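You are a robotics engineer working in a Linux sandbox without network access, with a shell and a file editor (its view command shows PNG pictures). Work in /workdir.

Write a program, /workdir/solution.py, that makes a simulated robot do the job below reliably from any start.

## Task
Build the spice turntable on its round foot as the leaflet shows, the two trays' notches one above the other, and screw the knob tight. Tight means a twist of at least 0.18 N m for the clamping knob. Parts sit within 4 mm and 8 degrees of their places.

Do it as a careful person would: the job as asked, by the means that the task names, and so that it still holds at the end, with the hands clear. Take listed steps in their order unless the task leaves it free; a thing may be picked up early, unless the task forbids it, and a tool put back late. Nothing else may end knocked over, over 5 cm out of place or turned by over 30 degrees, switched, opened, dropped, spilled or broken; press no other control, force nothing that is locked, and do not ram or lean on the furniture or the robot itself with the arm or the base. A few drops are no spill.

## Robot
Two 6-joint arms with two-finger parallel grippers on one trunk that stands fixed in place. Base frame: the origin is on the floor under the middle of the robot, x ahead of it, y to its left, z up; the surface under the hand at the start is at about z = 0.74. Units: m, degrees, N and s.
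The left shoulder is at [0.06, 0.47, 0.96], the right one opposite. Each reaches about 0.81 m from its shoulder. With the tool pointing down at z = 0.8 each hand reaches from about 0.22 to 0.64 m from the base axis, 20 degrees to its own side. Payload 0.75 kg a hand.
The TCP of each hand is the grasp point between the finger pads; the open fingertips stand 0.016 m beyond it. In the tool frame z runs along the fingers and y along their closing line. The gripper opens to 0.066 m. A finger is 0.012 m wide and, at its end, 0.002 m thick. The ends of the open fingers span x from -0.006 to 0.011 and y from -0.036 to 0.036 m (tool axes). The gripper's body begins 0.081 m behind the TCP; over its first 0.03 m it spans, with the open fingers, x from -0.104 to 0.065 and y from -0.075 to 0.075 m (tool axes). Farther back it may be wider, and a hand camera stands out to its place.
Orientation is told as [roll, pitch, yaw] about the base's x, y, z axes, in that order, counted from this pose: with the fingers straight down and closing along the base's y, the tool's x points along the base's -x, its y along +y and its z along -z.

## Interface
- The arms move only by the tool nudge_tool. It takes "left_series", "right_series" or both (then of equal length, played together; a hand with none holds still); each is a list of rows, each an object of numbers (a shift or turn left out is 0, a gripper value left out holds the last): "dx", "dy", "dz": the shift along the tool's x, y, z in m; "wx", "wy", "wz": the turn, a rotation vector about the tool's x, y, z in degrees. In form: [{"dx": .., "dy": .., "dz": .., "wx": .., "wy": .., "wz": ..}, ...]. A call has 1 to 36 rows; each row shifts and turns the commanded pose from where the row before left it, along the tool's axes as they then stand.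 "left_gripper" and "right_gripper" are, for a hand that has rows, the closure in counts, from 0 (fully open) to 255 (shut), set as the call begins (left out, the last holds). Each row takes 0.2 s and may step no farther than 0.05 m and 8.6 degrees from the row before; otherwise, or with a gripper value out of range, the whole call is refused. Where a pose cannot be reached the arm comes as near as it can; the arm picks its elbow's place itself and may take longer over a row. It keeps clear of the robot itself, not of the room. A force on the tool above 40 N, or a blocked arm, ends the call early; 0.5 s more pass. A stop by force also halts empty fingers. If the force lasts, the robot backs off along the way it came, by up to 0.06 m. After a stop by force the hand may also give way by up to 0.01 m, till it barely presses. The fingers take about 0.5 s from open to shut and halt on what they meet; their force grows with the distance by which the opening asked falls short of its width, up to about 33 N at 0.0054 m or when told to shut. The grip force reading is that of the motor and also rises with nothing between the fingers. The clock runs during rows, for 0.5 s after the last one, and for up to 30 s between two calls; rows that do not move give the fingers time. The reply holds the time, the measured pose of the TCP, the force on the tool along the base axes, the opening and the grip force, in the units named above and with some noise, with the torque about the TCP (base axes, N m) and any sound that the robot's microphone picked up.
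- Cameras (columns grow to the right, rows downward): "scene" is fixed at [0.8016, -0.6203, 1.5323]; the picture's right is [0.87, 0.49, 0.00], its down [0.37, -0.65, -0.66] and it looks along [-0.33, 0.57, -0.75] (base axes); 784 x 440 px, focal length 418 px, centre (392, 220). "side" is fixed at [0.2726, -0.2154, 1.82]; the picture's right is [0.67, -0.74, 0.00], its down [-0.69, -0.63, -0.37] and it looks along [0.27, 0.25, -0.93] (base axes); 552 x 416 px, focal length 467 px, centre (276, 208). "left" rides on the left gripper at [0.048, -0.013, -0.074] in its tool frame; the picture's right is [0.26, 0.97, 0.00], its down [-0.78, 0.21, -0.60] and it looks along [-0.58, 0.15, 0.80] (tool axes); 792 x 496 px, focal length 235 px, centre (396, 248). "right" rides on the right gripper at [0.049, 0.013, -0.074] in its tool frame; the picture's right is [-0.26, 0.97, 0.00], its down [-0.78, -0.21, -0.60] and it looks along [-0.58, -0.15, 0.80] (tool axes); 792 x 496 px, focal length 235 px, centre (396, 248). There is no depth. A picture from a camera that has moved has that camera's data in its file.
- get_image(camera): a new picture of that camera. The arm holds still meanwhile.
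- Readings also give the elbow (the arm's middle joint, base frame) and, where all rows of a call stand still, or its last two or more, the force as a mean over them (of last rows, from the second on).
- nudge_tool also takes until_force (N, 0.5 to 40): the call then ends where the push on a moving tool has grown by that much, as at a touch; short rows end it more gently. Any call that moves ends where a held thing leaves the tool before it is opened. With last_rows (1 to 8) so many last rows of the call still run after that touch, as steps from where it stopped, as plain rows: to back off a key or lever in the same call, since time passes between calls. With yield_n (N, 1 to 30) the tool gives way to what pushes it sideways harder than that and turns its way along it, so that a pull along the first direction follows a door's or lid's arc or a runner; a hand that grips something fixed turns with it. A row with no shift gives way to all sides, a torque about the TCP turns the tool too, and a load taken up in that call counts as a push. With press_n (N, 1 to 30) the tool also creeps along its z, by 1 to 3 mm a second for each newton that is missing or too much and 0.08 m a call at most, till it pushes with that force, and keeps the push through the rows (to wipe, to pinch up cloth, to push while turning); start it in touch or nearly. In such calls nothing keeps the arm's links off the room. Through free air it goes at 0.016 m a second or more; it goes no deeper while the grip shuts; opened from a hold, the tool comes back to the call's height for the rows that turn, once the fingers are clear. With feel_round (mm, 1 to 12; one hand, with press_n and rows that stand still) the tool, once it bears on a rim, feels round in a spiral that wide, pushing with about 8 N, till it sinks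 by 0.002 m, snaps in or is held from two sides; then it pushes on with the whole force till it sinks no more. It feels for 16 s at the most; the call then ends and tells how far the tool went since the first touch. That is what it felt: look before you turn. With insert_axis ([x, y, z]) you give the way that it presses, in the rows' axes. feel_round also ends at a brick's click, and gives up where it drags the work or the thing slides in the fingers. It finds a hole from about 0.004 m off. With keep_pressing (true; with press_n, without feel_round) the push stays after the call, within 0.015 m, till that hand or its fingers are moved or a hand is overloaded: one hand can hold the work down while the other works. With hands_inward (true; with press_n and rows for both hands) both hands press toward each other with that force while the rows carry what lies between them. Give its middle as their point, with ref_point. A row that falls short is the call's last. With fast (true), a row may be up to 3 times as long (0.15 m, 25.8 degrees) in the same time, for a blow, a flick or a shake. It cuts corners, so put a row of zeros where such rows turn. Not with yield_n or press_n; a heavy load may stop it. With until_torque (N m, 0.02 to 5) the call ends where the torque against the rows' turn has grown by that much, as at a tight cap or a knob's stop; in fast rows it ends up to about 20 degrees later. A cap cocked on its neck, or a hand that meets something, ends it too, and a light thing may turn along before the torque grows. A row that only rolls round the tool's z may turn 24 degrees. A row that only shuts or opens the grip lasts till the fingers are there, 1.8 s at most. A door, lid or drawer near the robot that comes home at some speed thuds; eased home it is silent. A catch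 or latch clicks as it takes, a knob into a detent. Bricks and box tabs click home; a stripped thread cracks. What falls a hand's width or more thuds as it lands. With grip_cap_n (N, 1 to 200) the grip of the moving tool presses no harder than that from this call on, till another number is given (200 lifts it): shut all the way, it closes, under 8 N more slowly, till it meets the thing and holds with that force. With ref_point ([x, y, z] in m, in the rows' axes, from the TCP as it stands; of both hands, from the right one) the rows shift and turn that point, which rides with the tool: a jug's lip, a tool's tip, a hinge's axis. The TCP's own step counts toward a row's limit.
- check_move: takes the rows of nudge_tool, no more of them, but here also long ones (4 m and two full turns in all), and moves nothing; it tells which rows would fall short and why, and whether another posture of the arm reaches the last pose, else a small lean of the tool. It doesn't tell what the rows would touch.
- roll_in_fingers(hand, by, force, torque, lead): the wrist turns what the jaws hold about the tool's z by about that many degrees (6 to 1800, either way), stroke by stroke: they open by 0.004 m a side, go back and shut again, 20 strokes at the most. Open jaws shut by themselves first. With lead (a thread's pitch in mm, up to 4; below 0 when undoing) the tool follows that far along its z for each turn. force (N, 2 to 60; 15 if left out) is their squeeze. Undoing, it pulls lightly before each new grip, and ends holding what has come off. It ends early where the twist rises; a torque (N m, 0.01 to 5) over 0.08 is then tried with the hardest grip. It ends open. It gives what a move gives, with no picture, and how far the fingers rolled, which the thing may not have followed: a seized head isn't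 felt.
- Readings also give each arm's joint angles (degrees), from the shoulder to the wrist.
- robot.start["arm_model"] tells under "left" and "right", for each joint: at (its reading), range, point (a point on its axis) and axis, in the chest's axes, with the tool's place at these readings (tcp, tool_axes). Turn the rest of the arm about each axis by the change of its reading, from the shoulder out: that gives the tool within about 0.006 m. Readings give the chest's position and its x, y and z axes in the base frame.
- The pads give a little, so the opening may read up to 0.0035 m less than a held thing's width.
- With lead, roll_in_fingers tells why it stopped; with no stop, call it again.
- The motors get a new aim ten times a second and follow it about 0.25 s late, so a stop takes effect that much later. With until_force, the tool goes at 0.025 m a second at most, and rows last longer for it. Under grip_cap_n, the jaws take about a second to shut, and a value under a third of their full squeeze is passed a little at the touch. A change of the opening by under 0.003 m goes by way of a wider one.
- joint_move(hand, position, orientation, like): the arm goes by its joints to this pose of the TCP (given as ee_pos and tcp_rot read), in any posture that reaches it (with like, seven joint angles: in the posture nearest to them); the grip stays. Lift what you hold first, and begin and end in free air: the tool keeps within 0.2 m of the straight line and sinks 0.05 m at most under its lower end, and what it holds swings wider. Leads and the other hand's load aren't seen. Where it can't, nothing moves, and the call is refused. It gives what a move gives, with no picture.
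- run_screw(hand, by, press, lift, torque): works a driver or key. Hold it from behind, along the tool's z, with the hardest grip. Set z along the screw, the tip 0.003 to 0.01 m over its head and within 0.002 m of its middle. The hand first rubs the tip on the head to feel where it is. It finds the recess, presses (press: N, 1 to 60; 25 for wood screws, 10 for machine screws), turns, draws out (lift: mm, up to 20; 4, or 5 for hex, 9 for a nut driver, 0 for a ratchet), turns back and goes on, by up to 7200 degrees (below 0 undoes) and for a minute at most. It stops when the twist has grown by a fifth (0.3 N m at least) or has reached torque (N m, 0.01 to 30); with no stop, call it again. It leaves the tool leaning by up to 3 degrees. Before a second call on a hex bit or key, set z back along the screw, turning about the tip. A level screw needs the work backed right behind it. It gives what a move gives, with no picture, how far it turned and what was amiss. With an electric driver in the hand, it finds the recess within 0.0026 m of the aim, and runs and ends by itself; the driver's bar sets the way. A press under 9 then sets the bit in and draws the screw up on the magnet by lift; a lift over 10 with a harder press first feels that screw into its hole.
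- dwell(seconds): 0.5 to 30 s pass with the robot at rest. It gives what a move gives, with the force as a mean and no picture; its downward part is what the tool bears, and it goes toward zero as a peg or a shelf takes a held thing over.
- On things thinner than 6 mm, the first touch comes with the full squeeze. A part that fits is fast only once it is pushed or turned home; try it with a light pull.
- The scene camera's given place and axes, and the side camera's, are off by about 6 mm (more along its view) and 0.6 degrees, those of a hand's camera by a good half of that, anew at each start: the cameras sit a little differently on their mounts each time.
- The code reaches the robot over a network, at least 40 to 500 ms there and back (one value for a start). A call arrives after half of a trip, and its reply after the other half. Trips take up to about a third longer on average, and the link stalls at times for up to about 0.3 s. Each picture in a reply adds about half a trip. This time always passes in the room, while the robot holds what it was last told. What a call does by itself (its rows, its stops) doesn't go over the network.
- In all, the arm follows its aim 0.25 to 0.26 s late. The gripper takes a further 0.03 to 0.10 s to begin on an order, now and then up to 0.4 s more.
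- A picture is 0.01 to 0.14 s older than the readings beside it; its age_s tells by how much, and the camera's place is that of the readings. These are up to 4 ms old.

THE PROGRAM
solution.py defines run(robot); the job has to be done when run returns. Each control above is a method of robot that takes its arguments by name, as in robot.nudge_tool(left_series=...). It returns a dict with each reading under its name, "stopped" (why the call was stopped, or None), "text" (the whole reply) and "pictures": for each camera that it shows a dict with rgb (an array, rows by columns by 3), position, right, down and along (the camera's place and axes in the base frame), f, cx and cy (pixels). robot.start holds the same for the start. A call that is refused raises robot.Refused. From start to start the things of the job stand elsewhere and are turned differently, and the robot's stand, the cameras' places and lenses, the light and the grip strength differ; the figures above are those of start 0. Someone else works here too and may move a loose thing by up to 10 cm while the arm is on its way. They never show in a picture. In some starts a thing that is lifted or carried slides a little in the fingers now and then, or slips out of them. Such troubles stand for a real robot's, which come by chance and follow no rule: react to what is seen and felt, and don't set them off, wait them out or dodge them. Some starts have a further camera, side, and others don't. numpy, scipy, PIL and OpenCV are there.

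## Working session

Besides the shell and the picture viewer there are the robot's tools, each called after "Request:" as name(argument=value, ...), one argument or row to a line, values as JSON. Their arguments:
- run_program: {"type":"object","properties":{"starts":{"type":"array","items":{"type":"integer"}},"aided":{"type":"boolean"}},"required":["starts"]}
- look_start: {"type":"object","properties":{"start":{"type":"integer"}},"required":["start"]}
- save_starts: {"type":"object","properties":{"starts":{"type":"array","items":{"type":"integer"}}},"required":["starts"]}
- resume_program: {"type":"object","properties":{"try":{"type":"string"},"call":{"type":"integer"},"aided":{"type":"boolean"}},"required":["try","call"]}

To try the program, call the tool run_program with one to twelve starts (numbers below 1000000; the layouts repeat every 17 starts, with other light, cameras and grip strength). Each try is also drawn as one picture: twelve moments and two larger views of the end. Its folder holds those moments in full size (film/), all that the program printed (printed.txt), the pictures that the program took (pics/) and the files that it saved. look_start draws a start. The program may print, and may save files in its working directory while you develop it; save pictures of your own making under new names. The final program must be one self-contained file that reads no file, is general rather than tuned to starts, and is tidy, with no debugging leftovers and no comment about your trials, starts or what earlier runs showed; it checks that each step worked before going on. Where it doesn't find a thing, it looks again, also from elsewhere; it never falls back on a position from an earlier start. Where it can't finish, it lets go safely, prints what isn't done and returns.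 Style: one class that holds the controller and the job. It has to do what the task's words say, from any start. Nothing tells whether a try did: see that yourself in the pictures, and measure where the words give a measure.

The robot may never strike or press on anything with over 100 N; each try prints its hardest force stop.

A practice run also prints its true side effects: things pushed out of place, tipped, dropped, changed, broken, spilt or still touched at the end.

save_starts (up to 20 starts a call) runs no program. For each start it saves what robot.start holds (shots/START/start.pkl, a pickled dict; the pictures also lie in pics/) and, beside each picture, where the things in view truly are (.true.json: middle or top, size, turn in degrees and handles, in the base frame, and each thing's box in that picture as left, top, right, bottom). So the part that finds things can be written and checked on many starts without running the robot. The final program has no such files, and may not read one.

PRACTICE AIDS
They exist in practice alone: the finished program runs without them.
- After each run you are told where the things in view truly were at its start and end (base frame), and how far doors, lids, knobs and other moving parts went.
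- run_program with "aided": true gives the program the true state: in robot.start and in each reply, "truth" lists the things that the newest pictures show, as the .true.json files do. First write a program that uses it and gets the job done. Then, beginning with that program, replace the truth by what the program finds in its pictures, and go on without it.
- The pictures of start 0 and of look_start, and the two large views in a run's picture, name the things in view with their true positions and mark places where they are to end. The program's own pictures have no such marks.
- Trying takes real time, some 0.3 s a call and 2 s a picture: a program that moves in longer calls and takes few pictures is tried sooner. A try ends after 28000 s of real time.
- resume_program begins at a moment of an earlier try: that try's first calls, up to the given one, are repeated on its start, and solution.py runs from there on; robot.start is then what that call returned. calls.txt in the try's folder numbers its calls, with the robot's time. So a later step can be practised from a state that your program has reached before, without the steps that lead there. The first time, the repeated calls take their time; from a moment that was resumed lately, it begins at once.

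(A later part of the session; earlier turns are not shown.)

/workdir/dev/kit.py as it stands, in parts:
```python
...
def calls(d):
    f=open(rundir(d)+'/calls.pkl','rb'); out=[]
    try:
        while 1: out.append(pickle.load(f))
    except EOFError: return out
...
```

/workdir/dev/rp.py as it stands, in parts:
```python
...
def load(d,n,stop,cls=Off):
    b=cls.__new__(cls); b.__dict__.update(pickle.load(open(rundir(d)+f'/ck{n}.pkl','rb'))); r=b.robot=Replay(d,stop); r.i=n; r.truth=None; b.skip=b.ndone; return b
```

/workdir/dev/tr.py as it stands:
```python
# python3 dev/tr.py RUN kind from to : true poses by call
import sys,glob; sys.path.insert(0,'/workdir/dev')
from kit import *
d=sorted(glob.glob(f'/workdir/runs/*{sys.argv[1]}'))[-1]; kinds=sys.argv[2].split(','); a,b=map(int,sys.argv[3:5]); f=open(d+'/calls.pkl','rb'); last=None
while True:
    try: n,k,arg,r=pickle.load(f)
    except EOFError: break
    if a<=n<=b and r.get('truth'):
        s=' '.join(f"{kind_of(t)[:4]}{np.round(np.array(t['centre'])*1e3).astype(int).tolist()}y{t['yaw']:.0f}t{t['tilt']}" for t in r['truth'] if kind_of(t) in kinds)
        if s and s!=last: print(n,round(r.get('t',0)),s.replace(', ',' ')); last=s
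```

Request:
run_program(
  starts=[37,38,39,36,50,46],
  aided=true,
)

```text
start 37: the program ran to its end; ended at 242 s after 118 calls; force stops 0; side effects: none; picture: runs/035_start37/film.png
truly, at the start (base frame, m): turntable foot middle [0.655, 0.047, 0.763], turned 34.0 degrees; ball bearing middle [0.387, -0.002, 0.748], turned -59.0 degrees; turntable pole middle [0.603, -0.089, 0.867], turned 157.0 degrees; tray support middle [0.61, 0.206, 0.765], turned 8.0 degrees; tray divider middle [0.462, 0.418, 0.771], turned -2.0 degrees; tray divider middle [0.464, 0.473, 0.771], turned -2.0 degrees; turntable tray middle [0.626, 0.387, 0.765], turned -92.0 degrees; spacer tube middle [0.454, 0.175, 0.77], turned 89.0 degrees; tray support middle [0.475, -0.41, 0.753], turned 39.0 degrees; tray divider middle [0.468, -0.286, 0.771], turned 0.0 degrees; tray divider middle [0.468, -0.341, 0.771], turned 0.0 degrees; turntable tray middle [0.668, -0.311, 0.765], turned 160.0 degrees; top collar middle [0.424, 0.076, 0.748], turned -135.0 degrees; clamping knob middle [0.377, -0.316, 0.752], turned 99.0 degrees; parts board middle [0.574, 0.354, 0.754], turned -92.0 degrees; parts board middle [0.582, -0.226, 0.764], turned -90.0 degrees
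truly, at the end (base frame, m): turntable foot middle [0.499, -0.007, 0.763], turned 27.0 degrees; ball bearing middle [0.273, 0.262, 0.748], turned -158.0 degrees; turntable pole middle [0.603, -0.089, 0.867], turned 157.0 degrees; tray support middle [0.61, 0.206, 0.765], turned 8.0 degrees; tray divider middle [0.462, 0.418, 0.771], turned -2.0 degrees; tray divider middle [0.464, 0.473, 0.771], turned -2.0 degrees; turntable tray middle [0.626, 0.387, 0.765], turned -92.0 degrees; spacer tube middle [0.454, 0.175, 0.77], turned 89.0 degrees; tray support middle [0.475, -0.41, 0.753], turned 39.0 degrees; tray divider middle [0.468, -0.286, 0.771], turned 0.0 degrees; tray divider middle [0.468, -0.341, 0.771], turned 0.0 degrees; turntable tray middle [0.668, -0.312, 0.765], turned 160.0 degrees; top collar middle [0.46, 0.134, 0.748], turned -147.0 degrees; clamping knob middle [0.377, -0.316, 0.752], turned 99.0 degrees; parts board middle [0.582, -0.226, 0.764], turned -90.0 degrees; parts board middle [0.574, 0.354, 0.754], turned -92.0 degrees

start 38: the program ran to its end; ended at 1162 s after 638 calls; force stops 0; side effects: sc divider1b is still touched; picture: runs/035_start38/film.png
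truly, at the start (base frame, m): turntable foot middle [0.618, 0.066, 0.763], turned 46.0 degrees; ball bearing middle [0.465, 0.01, 0.748], turned -135.0 degrees; turntable pole middle [0.596, -0.092, 0.867], turned 83.0 degrees; tray support middle [0.384, 0.2, 0.753], turned -55.0 degrees; tray divider middle [0.48, 0.405, 0.771], turned 0.0 degrees; tray divider middle [0.48, 0.46, 0.771], turned 0.0 degrees; turntable tray middle [0.645, 0.38, 0.765], turned -90.0 degrees; spacer tube middle [0.449, 0.364, 0.782], turned -158.0 degrees; tray support middle [0.429, 0.085, 0.753], turned 92.0 degrees; tray divider middle [0.477, -0.279, 0.771], turned 3.0 degrees; tray divider middle [0.479, -0.334, 0.771], turned 3.0 degrees; turntable tray middle [0.64, -0.246, 0.765], turned -177.0 degrees; top collar middle [0.374, -0.28, 0.748], turned 80.0 degrees; clamping knob middle [0.422, -0.416, 0.752], turned 1.0 degrees; parts board middle [0.589, -0.213, 0.764], turned -87.0 degrees; parts board middle [0.595, 0.345, 0.754], turned -90.0 degrees
truly, at the end (base frame, m): turntable foot middle [0.3, -0.033, 0.763], turned 47.0 degrees; ball bearing middle [0.3, -0.034, 0.788], turned -104.0 degrees; turntable pole middle [0.3, -0.033, 0.877], turned -120.0 degrees; tray support middle [0.3, -0.033, 0.815], turned 60.0 degrees; tray divider middle [0.249, -0.004, 0.96], turned -31.0 degrees; tray divider middle [0.177, 0.0, 0.848], turned 149.0 degrees; turntable tray middle [0.3, -0.033, 0.841], turned 60.0 degrees; spacer tube middle [0.3, -0.034, 0.882], turned -121.0 degrees; tray support middle [0.3, -0.034, 0.925], turned 150.0 degrees; tray divider middle [0.25, -0.004, 0.851], turned 150.0 degrees; tray divider middle [0.27, -0.086, 0.851], turned 59.0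 degrees; turntable tray middle [0.3, -0.034, 0.951], turned 59.0 degrees; top collar middle [0.374, -0.28, 0.748], turned 80.0 degrees; clamping knob middle [0.422, -0.416, 0.752], turned 1.0 degrees; parts board middle [0.594, 0.345, 0.754], turned -90.0 degrees; parts board middle [0.589, -0.213, 0.764], turned -87.0 degrees

start 39: the program ran to its end; ended at 1474 s after 649 calls; force stops 2, the hardest at 49 N; side effects: none; picture: runs/035_start39/film.png
truly, at the start (base frame, m): turntable foot middle [0.563, 0.04, 0.763], turned -50.0 degrees; ball bearing middle [0.374, 0.285, 0.76], turned 73.0 degrees; turntable pole middle [0.565, -0.098, 0.867], turned -134.0 degrees; tray support middle [0.47, 0.234, 0.765], turned 101.0 degrees; tray divider middle [0.42, 0.418, 0.771], turned -3.0 degrees; tray divider middle [0.423, 0.473, 0.771], turned -3.0 degrees; turntable tray middle [0.584, 0.386, 0.765], turned -93.0 degrees; spacer tube middle [0.558, 0.241, 0.782], turned -165.0 degrees; tray support middle [0.385, 0.029, 0.753], turned 134.0 degrees; tray divider middle [0.43, -0.285, 0.771], turned 0.0 degrees; tray divider middle [0.43, -0.34, 0.771], turned 0.0 degrees; turntable tray middle [0.595, -0.26, 0.765], turned 180.0 degrees; top collar middle [0.343, -0.196, 0.748], turned 80.0 degrees; clamping knob middle [0.416, 0.145, 0.752], turned 176.0 degrees; parts board middle [0.532, 0.353, 0.754], turned -93.0 degrees; parts board middle [0.545, -0.225, 0.764], turned -90.0 degrees
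truly, at the end (base frame, m): turntable foot middle [0.307, 0.021, 0.763], turned -38.0 degrees; ball bearing middle [0.307, 0.021, 0.788], turned 102.0 degrees; turntable pole middle [0.308, 0.021, 0.877], turned 92.0 degrees; tray support middle [0.308, 0.021, 0.815], turned 91.0 degrees; tray divider middle [0.42, 0.418, 0.771], turned -3.0 degrees; tray divider middle [0.422, 0.473, 0.771], turned -3.0 degrees; turntable tray middle [0.308, 0.021, 0.841], turned -89.0 degrees; spacer tube middle [0.558, 0.241, 0.782], turned -165.0 degrees; tray support middle [0.28, -0.291, 0.753], turned 179.0 degrees; tray divider middle [0.359, 0.048, 0.84], turned 171.0 degrees; tray divider middle [0.43, -0.339, 0.771], turned 0.0 degrees; turntable tray middle [0.594, -0.258, 0.765], turned -180.0 degrees; top collar middle [0.343, -0.196, 0.748], turned 80.0 degrees; clamping knob middle [0.416, 0.145, 0.752], turned 176.0 degrees; parts board middle [0.532, 0.353, 0.754], turned -93.0 degrees; parts board middle [0.545, -0.224, 0.764], turned -90.0 degrees

start 36: the program ran to its end; ended at 538 s after 270 calls; force stops 0; side effects: none; picture: runs/035_start36/film.png
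truly, at the start (base frame, m): turntable foot middle [0.607, -0.018, 0.763], turned 167.0 degrees; ball bearing middle [0.554, 0.125, 0.754], turned -115.0 degrees; turntable pole middle [0.759, 0.095, 0.855], turned 110.0 degrees; tray support middle [0.44, 0.315, 0.753], turned -106.0 degrees; tray divider middle [0.53, 0.355, 0.771], turned 0.0 degrees; tray divider middle [0.53, 0.41, 0.771], turned 0.0 degrees; turntable tray middle [0.767, 0.399, 0.765], turned -101.0 degrees; spacer tube middle [0.433, 0.24, 0.77], turned 102.0 degrees; tray support middle [0.429, -0.361, 0.753], turned -171.0 degrees; tray divider middle [0.53, -0.335, 0.771], turned 0.0 degrees; tray divider middle [0.53, -0.39, 0.771], turned 0.0 degrees; turntable tray middle [0.695, -0.31, 0.765], turned -180.0 degrees; top collar middle [0.42, -0.054, 0.748], turned -91.0 degrees; clamping knob middle [0.551, -0.463, 0.752], turned 161.0 degrees; parts board middle [0.645, 0.295, 0.754], turned -90.0 degrees
truly, at the end (base frame, m): turntable foot middle [0.307, -0.023, 0.763], turned -173.0 degrees; ball bearing middle [0.307, -0.023, 0.788], turned -137.0 degrees; turntable pole middle [0.759, 0.093, 0.855], turned 111.0 degrees; tray support middle [0.44, 0.315, 0.753], turned -106.0 degrees; tray divider middle [0.53, 0.355, 0.771], turned 0.0 degrees; tray divider middle [0.53, 0.41, 0.771], turned 0.0 degrees; turntable tray middle [0.767, 0.399, 0.765], turned -101.0 degrees; spacer tube middle [0.433, 0.24, 0.77], turned 102.0 degrees; tray support middle [0.429, -0.361, 0.753], turned -171.0 degrees; tray divider middle [0.53, -0.335, 0.771], turned 0.0 degrees; tray divider middle [0.53, -0.39, 0.771], turned 0.0 degrees; turntable tray middle [0.695, -0.31, 0.765],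 turned -180.0 degrees; top collar middle [0.311, -0.26, 0.748], turned -59.0 degrees; clamping knob middle [0.551, -0.463, 0.752], turned 161.0 degrees; parts board middle [0.645, 0.295, 0.754], turned -90.0 degrees; parts board middle [0.645, -0.275, 0.764], turned -90.0 degrees

start 50: the program ran to its end; ended at 1144 s after 684 calls; force stops 0; side effects: none; picture: runs/035_start50/film.png
truly, at the start (base frame, m): turntable foot middle [0.489, 0.044, 0.763], turned -102.0 degrees; ball bearing middle [0.539, 0.181, 0.755], turned 132.0 degrees; turntable pole middle [0.508, -0.52, 0.751], turned -16.0 degrees; tray support middle [0.322, 0.327, 0.753], turned -114.0 degrees; tray divider middle [0.43, 0.405, 0.771], turned 0.0 degrees; tray divider middle [0.43, 0.46, 0.771], turned 0.0 degrees; turntable tray middle [0.595, 0.38, 0.765], turned -90.0 degrees; spacer tube middle [0.672, 0.096, 0.77], turned 81.0 degrees; tray support middle [0.412, -0.089, 0.765], turned 96.0 degrees; tray divider middle [0.43, -0.285, 0.771], turned 0.0 degrees; tray divider middle [0.43, -0.34, 0.771], turned 0.0 degrees; turntable tray middle [0.673, -0.276, 0.765], turned -180.0 degrees; top collar middle [0.346, -0.206, 0.748], turned -171.0 degrees; clamping knob middle [0.354, 0.147, 0.752], turned -12.0 degrees; parts board middle [0.545, -0.225, 0.764], turned -90.0 degrees; parts board middle [0.545, 0.345, 0.754], turned -90.0 degrees
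truly, at the end (base frame, m): turntable foot middle [0.301, 0.027, 0.763], turned -104.0 degrees; turntable pole middle [0.302, 0.027, 0.877], turned -25.0 degrees; tray divider middle [0.357, 0.005, 0.961], turned -21.0 degrees; tray divider middle [0.323, 0.083, 0.961], turned 69.0 degrees; turntable tray middle [0.301, 0.027, 0.841], turned -116.0 degrees; tray divider middle [0.355, 0.0, 0.851], turned 154.0 degrees; turntable tray middle [0.302, 0.027, 0.951], turned -111.0 degrees; top collar middle [0.301, 0.027, 0.97], turned -113.0 degrees; clamping knob middle [0.302, 0.027, 0.99], turned -43.0 degrees; parts board middle [0.545, 0.345, 0.754], turned -90.0 degrees; parts board middle [0.545, -0.225, 0.764], turned -90.0 degrees

start 46: the program ran to its end; ended at 1129 s after 684 calls; force stops 0; side effects: none; picture: runs/035_start46/film.png
truly, at the start (base frame, m): turntable foot middle [0.62, 0.079, 0.763], turned -47.0 degrees; ball bearing middle [0.434, 0.025, 0.748], turned 91.0 degrees; turntable pole middle [0.477, -0.048, 0.855], turned -115.0 degrees; tray support middle [0.372, 0.23, 0.753], turned -115.0 degrees; tray divider middle [0.477, 0.408, 0.771], turned 0.0 degrees; tray divider middle [0.477, 0.463, 0.771], turned 0.0 degrees; turntable tray middle [0.642, 0.384, 0.765], turned -90.0 degrees; spacer tube middle [0.793, 0.309, 0.77], turned -57.0 degrees; tray support middle [0.375, -0.247, 0.753], turned 172.0 degrees; tray divider middle [0.48, -0.285, 0.771], turned 0.0 degrees; tray divider middle [0.48, -0.34, 0.771], turned 0.0 degrees; turntable tray middle [0.645, -0.26, 0.765], turned 180.0 degrees; top collar middle [0.403, -0.347, 0.748], turned 114.0 degrees; clamping knob middle [0.662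, -0.061, 0.754], turned -178.0 degrees
truly, at the end (base frame, m): turntable foot middle [0.314, 0.021, 0.763], turned -39.0 degrees; ball bearing middle [0.315, 0.021, 0.788], turned 23.0 degrees; turntable pole middle [0.315, 0.021, 0.877], turned 68.0 degrees; tray support middle [0.315, 0.021, 0.815], turned -113.0 degrees; tray divider middle [0.37, 0.002, 0.961], turned -19.0 degrees; tray divider middle [0.334, 0.077, 0.961], turned 71.0 degrees; turntable tray middle [0.315, 0.021, 0.841], turned -113.0 degrees; spacer tube middle [0.315, 0.021, 0.882], turned -24.0 degrees; tray support middle [0.315, 0.021, 0.925], turned 69.0 degrees; tray divider middle [0.37, -0.002, 0.851], turned 157.0 degrees; tray divider middle [0.339, 0.078, 0.851], turned -113.0 degrees; turntable tray middle [0.315, 0.021, 0.951], turned -109.0 degrees; top collar middle [0.315, 0.021, 0.97], turned -21.0 degrees; clamping knob middle [0.315, 0.021, 0.99], turned -169.0 degrees; parts board middle [0.592, 0.349, 0.754], turned -90.0 degrees; parts board middle [0.595, -0.225, 0.764], turned -90.0 degrees
```

```bash
cd /workdir; W=190 ./g 035 "TROUBLE|!!|Not done|=== real|Error|DROP|nudge|hand over|CRASH" | sed "s/'install', //; s/'close_on', 'close_on'/'close_on'/; s/'drive', 'drive'.*//; s/; the commanded pose is now the measured one//" | awk '{k=$0; sub(/^\[[0-9]* [0-9]*s\]/,"",k); if(k!=p)print; else printf "+"; p=k}'
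```

```text
--- 035_start36
[160 368s] ### TROUBLE the fingers missed the pole ['prepare', 'put_aside', 'put_aside', 'pick', 'take_hold', 'close_on']
++++++Not done: pole, lower support, lower tray, first divider, second divider, tube, upper support, upper tray, third divider, fourth divider, collar, turning the notch to a hand, knob, tightenin
=== real 539 cpu 132
--- 035_start37
[51 132s] ### TROUBLE the collar is not where it was ['bring_foot', 'put_aside', 'put_aside', 'pick', 'take_hold', 'close_on']
 !! 81 nudge_tool None ["left hand out of reach, approached as far as the arm can: row 1 (row 1: the arm can't take that pose from this posture; short by 0.011 m and 3.0 degrees)"]
[81 190s] ### TROUBLE the left arm's move was cut short: out of reach ['bring_foot', 'drag', 'guide', 
[85 195s] ### TROUBLE the left arm does not reach ['recover', 'release_foot', 'let_go', 'back_off', 'glide', 'check_reach']
[88 198s] ### TROUBLE the left arm does not reach ['recover', 'back_off', 'glide', 'check_reach']
+ !! 94 nudge_tool None ['left hand out of reach, approached as far as the arm can: row 21 (row 21: joint 6 at its end (1 is at the shoulder); short by 0.017 m and 5.0 degrees)']
[94 211s] ### TROUBLE the left arm's move was cut short: out of reach ['bring_foot', 'take_hold', 'close_on', 'make_way', 'travel', 
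 !! 97 nudge_tool None ['left hand out of reach, approached as far as the arm can: row 2 (row 2: joint 6 at its end (1 is at the shoulder); short by 0.009 m and 3.0 degrees)']
[97 216s] ### TROUBLE the left arm's move was cut short: out of reach ['bring_foot', 'take_hold', 'close_on', 'make_way', 'travel', 
Not done: foot, bearing, pole, lower support, lower tray, first divider, second divider, tube, upper support, upper tray, third divider, fourth divider, collar, turning the notch to a hand, 
 !! 100 nudge_tool None ['left hand out of reach, approached as far as the arm can: row 2 (row 2: joint 6 at its end (1 is at the shoulder); short by 0.009 m and 4.0 degrees)']
[100 220s] ### TROUBLE the left arm's move was cut short: out of reach ['withdraw', 'travel', 
 !! 103 nudge_tool None ['left hand out of reach, approached as far as the arm can: row 2 (row 2: joint 6 at its end (1 is at the shoulder); short by 0.006 m and 3.0 degrees)']
[103 223s] ### TROUBLE the left arm's move was cut short: out of reach ['withdraw', 'travel', 
 !! 106 nudge_tool None ['left hand out of reach, approached as far as the arm can: row 2 (row 2: joint 6 at its end (1 is at the shoulder); short by 0.006 m and 3.0 degrees)']
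[106 227s] ### TROUBLE the left arm's move was cut short: out of reach ['withdraw', 'travel', 
 !! 109 nudge_tool None ['left hand out of reach, approached as far as the arm can: row 2 (row 2: joint 4, 6 at its end (1 is at the shoulder); short by 0.006 m and 3.0 degrees)']
[109 231s] ### TROUBLE the left arm's move was cut short: out of reach ['withdraw', 'travel', 
 !! 112 nudge_tool None ['left hand out of reach, approached as far as the arm can: row 2 (row 2: joint 4, 6 at its end (1 is at the shoulder); short by 0.004 m and 3.0 degrees)']
[112 234s] ### TROUBLE the left arm's move was cut short: out of reach ['withdraw', 'travel', 
 !! 115 nudge_tool None ['left hand out of reach, approached as far as the arm can: row 2 (row 2: joint 4, 6 at its end (1 is at the shoulder); short by 0.004 m and 3.0 degrees)']
[115 238s] ### TROUBLE the left arm's move was cut short: out of reach ['withdraw', 'travel', 
 !! 118 nudge_tool None ['left hand out of reach, approached as far as the arm can: row 2 (row 2: joint 4, 6 at its end (1 is at the shoulder); short by 0.004 m and 3.0 degrees)']
[118 241s] ### TROUBLE the left arm's move was cut short: out of reach ['withdraw', 'travel', 
Not done: taking the hands away
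=== real 310 cpu 70
--- 035_start38
[144 280s] ## TEST DROP pole [0.35 -0.09 0.82]
[147 283s] ### TROUBLE the pole has slipped out ['insert', 'ease_in', 'bring_over', 'bring_over', 'travel', 
[236 461s] ## TEST DROP tray [0.39 0.03 1.03]
 !! 237 nudge_tool None ['heard: thud']
[239 465s] ### TROUBLE the tray has slipped out ['insert', 'thread', 'bring_over', 'bring_over', 'travel', 
[256 498s] ### TROUBLE the tray has slipped out ['pick', 'lift', 'lift', 'glide', 
 !! 257 nudge_tool stopped in row 1 (left hand): the held thing left the tool []
[257 499s] ### TROUBLE the left arm's move was cut short: stopped in row 1 (left hand): the held thing left the tool ['recover', 'relax', 'drive',
[287 555s] ### TROUBLE the tray has not gone in ['insert', 'thread', 'check_depth']
+[333 627s] ## TEST DROP divider [0.45 -0.2 0.84]
[336 630s] ### TROUBLE the divider has slipped out ['insert', 'slot_in', 'bring_over', 'bring_over', 'travel', 
[576 1005s] ## TEST DROP divider [0.25 -0.01 1.09]
 !! 577 nudge_tool None ['heard: thud']
[579 1008s] ### TROUBLE the divider has slipped out ['insert', 'slot_in', 'bring_over', 'bring_over', 'travel', 
[624 1123s] ### TROUBLE there is no way to take the fourth divider ['prepare']
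+++++Not done: fourth divider, collar, turning the notch to a hand, knob, tightening the knob, straightening the pole
=== real 1459 cpu 245
--- 035_start39
[129 232s] ### TROUBLE the pole has not gone in ['insert', 'ease_in', 'check_depth']
[134 238s] ## TEST DROP pole [0.31 0.02 0.82]
[139 241s] ### TROUBLE the pole is not seen over the stack ['insert', 'ease_in', 'bring_over', 'bring_over', 'line_up', 'line_up']
 !! 152 nudge_tool stopped in row 2 (right hand): the force on the tool passed its limit at 49 N (the readings are from after the stop) []
[152 262s] ### TROUBLE the right arm's move was cut short: stopped in row 2 (right hand): the force on the tool passed its limit at 49 N (the readings are from after the stop); the commanded
 !! 164 nudge_tool stopped in row 2 (right hand): the force on the tool passed its limit at 48 N (the readings are from after the stop) []
[164 274s] ### TROUBLE the right arm's move was cut short: stopped in row 2 (right hand): the force on the tool passed its limit at 48 N (the readings are from after the stop); the commanded
 !! 168 nudge_tool None ['heard: thud']
[280 475s] ## TEST DROP divider [0.24 -0.01 0.9]
[287 480s] ### TROUBLE the first divider is not seen in its place ['install']
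[317 542s] ### TROUBLE the divider is not where it was ['prepare', 'put_aside', 'put_aside', 'pick', 'take_hold', 'close_on']
[464 979s] ### TROUBLE the divider is not where it was ['pick', 'take_hold', 'close_on']
[516 1091s] ### TROUBLE the divider is not where it was ['prepare', 'put_aside', 'put_aside', 'pick', 'take_hold', 'close_on']
 !! 637 nudge_tool None ['right hand out of reach, approached as far as the arm can: row 1 (row 1: joint 2 at its end (1 is at the shoulder); short by 0.011 m and 1.0 degrees)']
[637 1449s] ### TROUBLE the right arm's move was cut short: out of reach ['prepare', 'put_aside', 'put_aside', 'pick', 'take_hold', 'close_on', 'settle', 'glide', 'dri
[641 1453s] ### TROUBLE there is no way to take the first divider ['prepare']
+Not done: first divider, second divider, tube, upper support, upper tray, third divider, fourth divider, collar, turning the notch to a hand, knob, tightening the knob, straightening the pol
=== real 1715 cpu 575
--- 035_start46
[501 840s] ### TROUBLE the knob is not where it was ['pick', 'take_hold', 'close_on']
=== real 1527 cpu 199
--- 035_start50
[104 201s] ### TROUBLE the pole is not where it was ['pick', 'take_hold', 'close_on']
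[480 806s] ### TROUBLE the collar is not where it was ['pick', 'take_hold', 'close_on']
=== real 1555 cpu 210
```

```bash
cd /workdir && ./l 035_start36 143 180 | cut -c1-130 | head -48; python3 dev/tr.py 035_start36 pole 143 200 | tr '\n' ';'; python3 - <<'E'
import pickle
f=open('/workdir/runs/035_start36/calls.pkl','rb')
while 1:
    n,k,a,r=pickle.load(f)
    if n>140 and a.get('left_gripper')==255: print(n,r['left_width'],r['left_finger_force'],r['left_joint angles'])
    if n>260: break
E
W=780 ./m 035_start36 148 151 2>&1 | tail -1; ls runs/035_start36 | grep o01[45]
```

```text
[144] move l 3 by [-2 6.2 34.4] err [2 1 -0.6] 0.2 F [1.1 -3.4 -0.8] w 66.0
[145] look left 9 pole43
[146] look right 11 
[146] fit bearing 73 [67, 68] [-0.2 -0.6 0.2 -0.2 -1.1 0.4]
[146] ## seat bearing bear[0 0 788]y-137.0t0
[146] === done bearing cpu 122
[146] # aside pole
[146] # take pole left cost 6.4 lean 75 drop 0.0 [0.76 0.1 0.74]
[148] move l 21 by [405.6 147.4 144.9] err [0.9 -1.6 -0.3] 0.5 F [-3.7 2.1 2.4] w 45.0
[149] look left 2 
[149] fit pole 70 [71] [-0.2 0.2 0 0.1 0 -0]
[150] move l 4 by [14.7 -8.1 -32] err [-0.2 -2.5 0.5] 0.4 F [-3.2 1.5 1.9] w 45.0
[151] move l 1 by [0.2 2.5 -0.5] err [0.5 1 1.2] 0.2 F [5 -1.9 -1.5] w 45.0
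[152] look left 2 
[152] fit pole 79 [79] [-0.1 -0.1 0 0 -0 0]
[154] move l 1 by [1 -2.1 0.3] err [-1 0 1.4] 0.5 F [-2.6 0.9 2.6] w 38.1
[155] move l 3 by [23.2 -18.6 -9.2] err [1.1 -3.2 -0.7] 0.3 F [-2.3 0.5 1.6] w 38.1
[156] move l 1 by [-1.1 3.1 0.7] err [1.2 0.5 -0.7] 0.4 F [4.9 -1.2 -2.8] w 38.1
[157] move l 1 by [-1.2 -0.5 0.7] err [1.2 1.5 -0] 0.3 F [4.8 -0.4 -2.7] w 38.1
[158] move l 1 by [-1.3 -1.5 0] err [0.1 -0.7 0.9] 0.3 F [1.4 -0.2 -1.2] w 38.1
[160] ### TROUBLE the fingers missed the pole ['install', 'prepare', 'put_aside', 'put_aside', 'pick', 'take_hold', 'close_on', 'c
[161] push l 1 by [-0 0 0] err [-0 -0.8 1.4] 0.3 F [0.8 -0.6 -0.3] w 38.1
[162] push r 1 by [-0 0 -0] err [0.3 -0 -0] 0.1 F [0.6 -0.5 0.4] w 66.0
[164] move l 3 by [-25.9 21.7 9] err [-0.1 2.6 1.9] 0.4 F [4.6 -1.1 -2.3] w 61.1
[164] # aside pole
[164] # take pole left cost 6.4 lean 75 drop 0.0 [0.76 0.1 0.74]
[166] move l 4 by [-11.5 5.4 23.9] err [-1.9 -0.2 -0.4] 0.2 F [4.6 -2 -1.6] w 45.0
[167] look left 2 
[167] fit pole 70 [70] [-0.2 0 0 0 0 -0]
[168] move l 4 by [17.8 -10.9 -31.8] err [-1.2 -1.4 -1] 0.4 F [-4.5 1.1 2.2] w 45.0
[169] move l 1 by [1.2 1.4 1] err [1.2 -0.7 -0.4] 0.1 F [-4.5 2.2 1.9] w 45.0
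[170] look left 2 
[170] fit pole 84 [83] [0.1 0.2 -0.1 0 0 0]
[172] move l 1 by [-2.2 -1.4 0.5] err [-0.5 0.1 -0.2] 0.1 F [4.2 -2.4 -3.2] w 38.1
[173] move l 3 by [22.7 -18.7 -7.6] err [1.3 -1.6 -0.8] 0.3 F [-3.8 0.5 1.7] w 38.1
[174] move l 1 by [-1.2 1.6 0.8] err [1 0.9 -0.4] 0.4 F [4.1 -0.8 -3.2] w 38.1
[175] move l 1 by [-1.1 -0.9 0.4] err [-0.2 0.8 0.2] 0.2 F [6 -1.4 -3.1] w 38.1
[177] ### TROUBLE the fingers missed the pole ['install', 'prepare', 'put_aside', 'put_aside', 'pick', 'take_hold', 'close_on', 'c
[178] push l 1 by [-0 0 -0] err [-0.2 -0.4 0.5] 0.2 F [0.4 -0.1 0.1] w 38.1
[179] push r 1 by [0 -0 0] err [0.4 0.1 -0] 0.2 F [-0.6 -0.2 1.2] w 66.0
143 337 pole[759 95 855]y110t0;176 391 pole[759 95 855]y111t0;177 392 pole[758 96 855]y110t1;178 394 pole[759 95 855]y110t0;193 416 pole[758 93 855]y111t1;194 417 pole[759 93 855]y111t0;159 0.0211 21.1 [24.0, 67.7, 0.0, 26.0, 53.7, 20.1, -56.2]
176 0.0211 21.1 [24.0, 66.9, 0.0, 27.6, 55.2, 19.4, -57.5]
193 0.0211 21.2 [24.1, 67.0, 0.0, 27.6, 55.4, 19.7, -57.9]
210 0.0211 21.1 [24.2, 67.4, 0.0, 27.0, 55.1, 19.4, -57.3]
226 0.0211 21.0 [24.2, 68.1, 0.0, 25.5, 52.3, 19.7, -54.4]
244 0.0211 20.7 [24.2, 67.1, 0.0, 27.9, 54.6, 18.4, -56.6]

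o0141.jpg
o0142.jpg
o0145.jpg
o0146.jpg
o0149.jpg
o0152.jpg
```

```bash
cd /workdir && ./l 035_start37 69 98 | cut -c1-120 | grep -E "push l|move l|take"; python3 - <<'E'
import pickle
f=open('/workdir/runs/035_start37/calls.pkl','rb')
print([ (j['range']) for j in pickle.load(open('/workdir/runs/035_start37/start.pkl','rb'))['arm_model']['left']['joints']] if 'joints' in pickle.load(open('/workdir/runs/035_start37/start.pkl','rb'))['arm_model']['left'] else pickle.load(open('/workdir/runs/035_start37/start.pkl','rb'))['arm_model']['left'].keys())
while 1:
    n,k,a,r=pickle.load(f)
    if n>69 and 'left_series' in a: print(n,len(a['left_series']),r['left_joint angles'])
    if n>103: break
E
for r in 36 38 39 46 50; do echo "-- $r"; cat runs/035_start$r/out.txt | awk '/# take foot/{f=1} f&&/push/{print} /=== done foot|TROUBLE/{if(f)exit}' | sed 's/  */ /g; s/\[ /[/g; s/ \]/]/g; s/by \[[^]]*\]//' | awk 'NR%4==1'; done
```

```text
[69] move l 1 by [-1 -0 -0.1] err [-0.1 -0 -0.6] 0.3 F [6.5 -3.9 -3.1] w 66.0
[71] push l 4 by [-32.7 -28 3.5] err [22.8 31.3 -3.9] 3.2 F [14.8 -2.9 -0.7] w 56.2
[72] push l 4 by [-39.1 -36.1 3.8] err [26.2 35.9 -3.6] 3.7 F [14.5 -2 0.6] w 55.9
[73] push l 4 by [-43 -41.8 3.5] err [31 40.6 -3.8] 4.7 F [11 4.4 0.5] w 55.9
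[74] push l 4 by [-48.6 -47.3 3.8] err [34.5 44 -3.6] 5.0 F [12.3 2.1 -0.2] w 55.9
[75] push l 4 by [-52 -50.5 3.7] err [35.7 43.3 -3.7] 5.1 F [9.8 3.6 -0.4] w 55.9
[76] push l 4 by [-52.1 -48.1 3.9] err [35 42 -4.2] 4.9 F [11.7 2.6 0.2] w 55.9
[77] push l 4 by [-50.4 -46.4 4.7] err [29 35.3 -4.7] 4.1 F [8.3 1.7 -1] w 55.9
[78] push l 4 by [-47.2 -52 15.6] err [30.1 55.6 -29.1] 9.9 F [10.3 -0.7 -7.5] w 55.9
[79] push l 4 by [-41.2 -48.4 18.2] err [27.7 42.9 -18.4] 5.8 F [6.3 3.6 -1.8] w 55.9
[80] push l 4 by [-38.1 -43 16.4] err [36.7 44.4 -9.1] 4.2 F [8.4 5.5 -1] w 56.4
 !! 81 nudge_tool None ["left hand out of reach, approached as far as the arm can: row 1 (row 1: the arm can't take that
[82] push l 1 by [0 0 0] err [-9.3 -16.9 6.8] 5.2 F [6.8 1.5 -5.1] w 56.2
[86] push l 1 by [0 0 0] err [2.1 -7 13.8] 2.8 F [8.9 4.4 -6.4] w 66.0
[89] push l 1 by [0 0 -0] err [-21.2 -21.4 18.5] 2.9 F [0.6 -1.3 -2.3] w 66.0
[92] push l 1 by [-0 0 0] err [-26.5 -30.2 28.6] 4.6 F [1.3 -2.6 -2.7] w 66.0
[93] # take foot right cost 3.3 lean 25 drop 0.0 [0.5 -0 0.74]
[94] ### TROUBLE the left arm's move was cut short: out of reach ['bring_foot', 'take_hold', 'close_on', 'close_on', 'ma
[95] push l 1 by [0 -0 0] err [-3.4 1.2 3.1] 0.3 F [1.6 -1.5 1.1] w 66.0
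[96] # take foot right cost 3.3 lean 25 drop 0.0 [0.5 -0 0.74]
[97] ### TROUBLE the left arm's move was cut short: out of reach ['bring_foot', 'take_hold', 'close_on', 'close_on', 'ma
[98] push l 1 by [-0 0 0] err [-3 1.5 3] 0.1 F [2.2 -1.3 0.7] w 66.0
dict_keys(['at', 'range', 'point', 'axis', 'slides', 'tcp', 'tool_axes'])
70 1 [34.4, 68.5, 0.0, 42.9, 19.0, 23.2, -30.3]
71 4 [34.9, 65.4, 0.0, 49.5, 20.9, 19.4, -31.6]
72 4 [35.7, 62.7, 0.0, 55.1, 22.1, 16.5, -32.0]
73 4 [36.7, 60.6, 0.0, 59.5, 21.4, 13.8, -30.3]
74 4 [38.0, 58.6, 0.0, 63.8, 20.7, 11.1, -28.7]
75 4 [39.7, 57.0, 0.0, 67.2, 16.8, 8.9, -23.9]
76 4 [41.3, 55.3, 0.0, 70.8, 10.4, 7.0, -16.6]
77 4 [43.6, 53.7, 0.0, 74.3, -5.5, 4.5, 0.1]
78 4 [44.4, 53.1, 0.0, 77.5, -20.2, -0.8, 14.8]
79 4 [45.7, 52.3, 0.0, 78.8, -29.1, -0.3, 23.5]
80 4 [45.6, 51.0, 0.0, 80.7, -82.7, -2.1, 77.3]
81 6 [46.6, 50.5, 0.0, 81.4, -90.2, 0.0, 85.6]
82 1 [47.0, 50.4, 0.0, 81.5, -89.2, 0.2, 84.4]
85 1 [47.9, 49.3, 0.0, 81.8, -88.3, 0.0, 84.2]
86 1 [48.0, 48.5, 0.0, 81.8, -87.3, 0.2, 83.8]
88 1 [48.0, 48.2, 0.0, 81.8, -87.4, 0.3, 84.0]
89 1 [52.0, 46.2, 0.0, 81.8, -86.5, -0.2, 83.3]
91 1 [52.0, 46.2, 0.0, 81.8, -86.6, -0.2, 83.3]
92 2 [55.5, 43.9, 0.0, 81.9, -83.2, -0.5, 80.1]
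94 25 [21.3, -9.4, 0.0, 105.7, -171.4, -78.5, 175.2]
95 1 [21.2, -10.3, 0.0, 106.1, -171.4, -78.8, 175.2]
97 8 [20.1, -12.1, 0.0, 107.1, -171.4, -79.0, 175.3]
98 1 [20.0, -12.8, 0.0, 107.2, -171.4, -79.5, 175.3]
100 7 [18.7, -13.5, 0.0, 107.4, -172.0, -80.4, 175.3]
101 1 [18.7, -14.5, 0.0, 107.7, -172.0, -80.5, 175.3]
103 7 [17.5, -15.0, 0.0, 107.9, -172.6, -81.2, 175.2]
104 1 [17.5, -16.0, 0.0, 108.2, -172.6, -81.2, 175.3]
-- 36
[71 205s] push r 4  err [21.7 -23.3 -2.1] 2.6 F [14.2 2.5 -2.9] w 56.1
[75 212s] push r 4  err [32.9 -31.6 -0.6] 4.2 F [12.6 -1.5 0.8] w 56.1
[79 220s] push r 4  err [33.7 -28.4 0.4] 4.8 F [12.4 1.5 -0.4] w 56.1
[83 227s] push r 4  err [37.2 -25.9 0.5] 5.1 F [11.9 -0.6 -1.7] w 56.1
[87 234s] push r 4  err [35.3 -20.2 0.7] 5.2 F [12.5 0.4 -2.9] w 56.1
[91 242s] push r 4  err [34.5 -16.9 0.9] 5.1 F [11.5 1.3 -4.2] w 56.1
-- 38
[74 166s] push l 4  err [25.4 30.1 -2.8] 3.4 F [15. -2.6 -4.7] w 56.0
[78 173s] push l 4  err [37.4 42.2 -2.2] 4.9 F [12.4 0.1 -5.7] w 56.0
[82 179s] push l 4  err [34.2 32.1 -1.9] 4.2 F [8.1 5.2 -2.8] w 56.0
[86 186s] push l 4  err [27.9 24.6 -2.2] 3.5 F [8.5 0.3 -2.5] w 56.0
[90 192s] push l 4  err [30.2 24.1 -3.1] 3.8 F [8.7 -0.1 -8.4] w 56.0
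[94 198s] push l 4  err [18.7 13.3 -4.4] 2.7 F [4.7 1.5 -5.5] w 56.0
-- 39
[57 126s] push l 4  err [23.3 22. -2.2] 3.1 F [14.9 -4.5 -0.2] w 57.4
[61 132s] push l 4  err [33. 28. 0.] 3.9 F [9.9 3.4 0.] w 55.9
[65 138s] push l 4  err [34.7 24.1 1.] 4.3 F [12.1 1.5 -2.1] w 55.9
[69 144s] push l 4  err [30. 17. 1.6] 3.7 F [11.7 -0.6 -1.3] w 55.9
[73 150s] push l 4  err [32.8 14. 2.1] 4.8 F [10.1 1.3 0.] w 55.9
-- 46
[60 129s] push l 4  err [21.6 27.7 -1.9] 2.9 F [14.9 -1.7 0.8] w 56.2
[64 135s] push l 4  err [31.4 37. -1.] 4.6 F [11.8 3.7 -0.3] w 55.9
[68 142s] push l 4  err [28.6 29. 0.1] 4.4 F [10.7 1.9 -0.3] w 55.9
[72 148s] push l 4  err [32.2 26.5 0.5] 4.6 F [10.4 2.5 0.] w 55.9
[76 154s] push l 4  err [31.8 22.6 0.9] 4.3 F [12.1 2. -0.1] w 56.2
[80 161s] push l 4  err [30. 16.5 1.] 4.3 F [10.5 -0.8 -0.4] w 56.2
-- 50
[54 121s] push l 4  err [22.7 19. -1.3] 3.4 F [12.9 -4.6 -4.] w 56.2
[58 127s] push l 4  err [29.3 22.9 -0.8] 3.6 F [9. 3. 0.1] w 55.8
[62 134s] push l 4  err [31.5 20.7 -0.8] 4.2 F [11.5 0.5 -3.2] w 56.2
[66 140s] push l 4  err [28.1 14.5 -1.] 3.3 F [10. 0.8 -2.7] w 55.8
```

```bash
cd /workdir && ./l 035_start38 239 316 | grep -v -E "look|offer|move" | cut -c1-135 | head -44; python3 dev/tr.py 035_start38 tray,pole 236 305 | cut -c1-110 | awk 'NR%2==1' | sed 's/tray\[6[^ ]* [^ ]* [^ ]*//' | tr '\n' ';'; ls runs/035_start38 | grep -E "o0(24|25|58|59|6)" | tr '\n' ' '; ls runs/035_start38/pics | tail -30 | grep png | tr '\n' ' '
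```

```text
[239] ### TROUBLE the tray has slipped out ['install', 'insert', 'thread', 'bring_over', 'bring_over', 'travel', 'drive', 'drive', 'pla
[240] push l 1 by [0 0 0] err [2.6 1.1 -0.4] 0.7 F [2.1 -7.2 1.2] w 0.0
[241] push r 1 by [0 0 -0] err [0.1 0 0] 0.0 F [1.4 -0.1 0.7] w 66.0
[248] ## study 1111 tray:e3t7T7
[248] # take tray left cost 1.7 lean 40 drop 0.01 [0.32 0.02 0.75]
[251] fit tray 88 [89] [-0 0 0 -0 -0 0]
[253] fit tray 85 [85] [-0 0 0 -0 -0 -0]
[256] ### TROUBLE the tray has slipped out ['install', 'pick', 'lift', 'lift', 'glide', 'drive', 'drive', 'play', 'play']
 !! 257 nudge_tool stopped in row 1 (left hand): the held thing left the tool; the commanded pose is now the measured one []
[258] push l 1 by [0 -0 -0] err [0.4 -0.1 4.3] 0.4 F [2.8 -2.1 -2.3] w 0.0
[259] push r 1 by [0 -0 0] err [-0.1 0 0] 0.0 F [0.9 1 -0.7] w 66.0
[266] ## study 1111 tray:e4t7T7
[266] # take tray left cost 1.7 lean 40 drop 0.01 [0.32 0.02 0.75]
[269] fit tray 85 [85] [-0 0 0.1 -0 -0 0]
[271] fit tray 89 [91] [0 -0.1 0 -0 -0 -0.1]
[276] fit tray 84 [87] [0.4 1 -0.4 0.7 2.4 0.4]
[276] # lifted tray True e5t5 T 5
[280] fit stack 76 [-0.1 -0 0 1 0.5 0.1]
[280] heading -0.8 76
[280] fit tray 82 [78, 82] [0.7 1 -0.5 0.7 2.4 0.5]
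[284] fit stack 72 [0.1 0 0.1 0.3 0.1 0.5]
[284] fit tray 86 [81, 88] [0.8 1 -0.7 0.6 2.5 0.4]
[286] # lined tray vision error [0 2.3 0.2 0.8]
[287] push l 14 by [-0.3 0.5 -41.8] err [4.1 -3.6 36.6] 4.2 F [-1.7 3.3 17.2] w 33.2
[287] ### TROUBLE the tray has not gone in ['install', 'insert', 'thread', 'check_depth']
[288] push l 1 by [-0 0 0] err [0.1 0.9 0.2] 0.2 F [-0.2 1.3 -1.1] w 33.2
[289] push r 1 by [0 0 0] err [-0.1 0 0] 0.0 F [1.1 1.1 0.1] w 66.0
[291] fit tray 82 [80] [0.6 0.9 -0.4 0.8 2.5 0.6]
[291] # lifted tray True e4t3 T 3
[294] fit stack 72 [0.2 0 0 0.1 0.1 0.1]
[294] heading -0.3 73
[294] fit tray 78 [83, 71] [0.7 1 -0.6 0.7 2.4 0.6]
[297] fit stack 76 [-0 0 0.2 0.1 0.1 0.1]
[297] fit tray 85 [80, 90] [0.6 0.9 -0.1 0.8 2.4 0.6]
[297] # lined tray vision error [0.5 1 0.6 0.9]
[298] push l 14 by [-0.8 0.4 -42.1] err [2.5 -2.7 20.5] 2.4 F [-1.4 4.4 9.8] w 33.2
[298] ### TROUBLE the tray has not gone in ['install', 'insert', 'thread', 'check_depth']
[299] push l 1 by [-0 0 0] err [0.2 -1.1 0] 0.3 F [0 -3.5 0.9] w 33.2
[300] push r 1 by [-0 -0 -0] err [-0 0 0] 0.0 F [0.6 0.4 0] w 66.0
[302] fit tray 83 [83] [0.6 1 -0.3 0.8 2.4 0.6]
[302] # lifted tray True e4t2 T 2
[305] fit stack 73 [-0.1 0 0.2 0.1 0.5 0.2]
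[305] heading -0.0 75
[305] fit tray 84 [82, 81] [0.7 1 -0.7 0.7 2.4 0.6]
236 461 pole[300 -32 877]y-121t0 tray[383 32 1047]y-21t1 ;238 464 pole[300 -33 877]y-121t0 tray[317 25 766]y-70t7 ;256 498 pole[300 -33 877]y-121t0 tray[316 23 767]y-73t7 ;275 531 pole[300 -33 877]y-121t0 tray[316 23 793]y-74t5 ;277 541 pole[300 -33 877]y-121t0 tray[357 16 1048]y67t0 ;280 0 pole[300 -33 877]y-121t0 tray[294 -20 1050]y59t1 ;282 548 pole[300 -33 877]y-121t0 tray[301 -37 1009]y58t1 ;285 550 pole[300 -33 877]y-121t0 tray[300 -38 1010]y58t2 ;288 556 pole[302 -34 877]y-121t2 tray[305 -41 1005]y58t3 ;290 559 pole[300 -33 877]y-121t0 tray[304 -40 1035]y58t3 ;295 565 pole[300 -33 877]y-121t0 tray[300 -36 1011]y58t1 ;298 570 pole[301 -34 877]y-121t1 tray[302 -39 989]y58t2 ;300 572 pole[301 -34 877]y-121t1 tray[303 -40 990]y58t2 ;303 577 pole[301 -34 877]y-121t1 tray[295 -28 1048]y59t1 ;o0251.jpg o0253.jpg 649_right.png 651_right.png 653_right.png 654_scene.png 655_side.png 657_right.png 659_right.png 661_right.png 663_right.png 665_right.png 667_right.png 669_right.png 672_right.png 673_scene.png 674_side.png 
```

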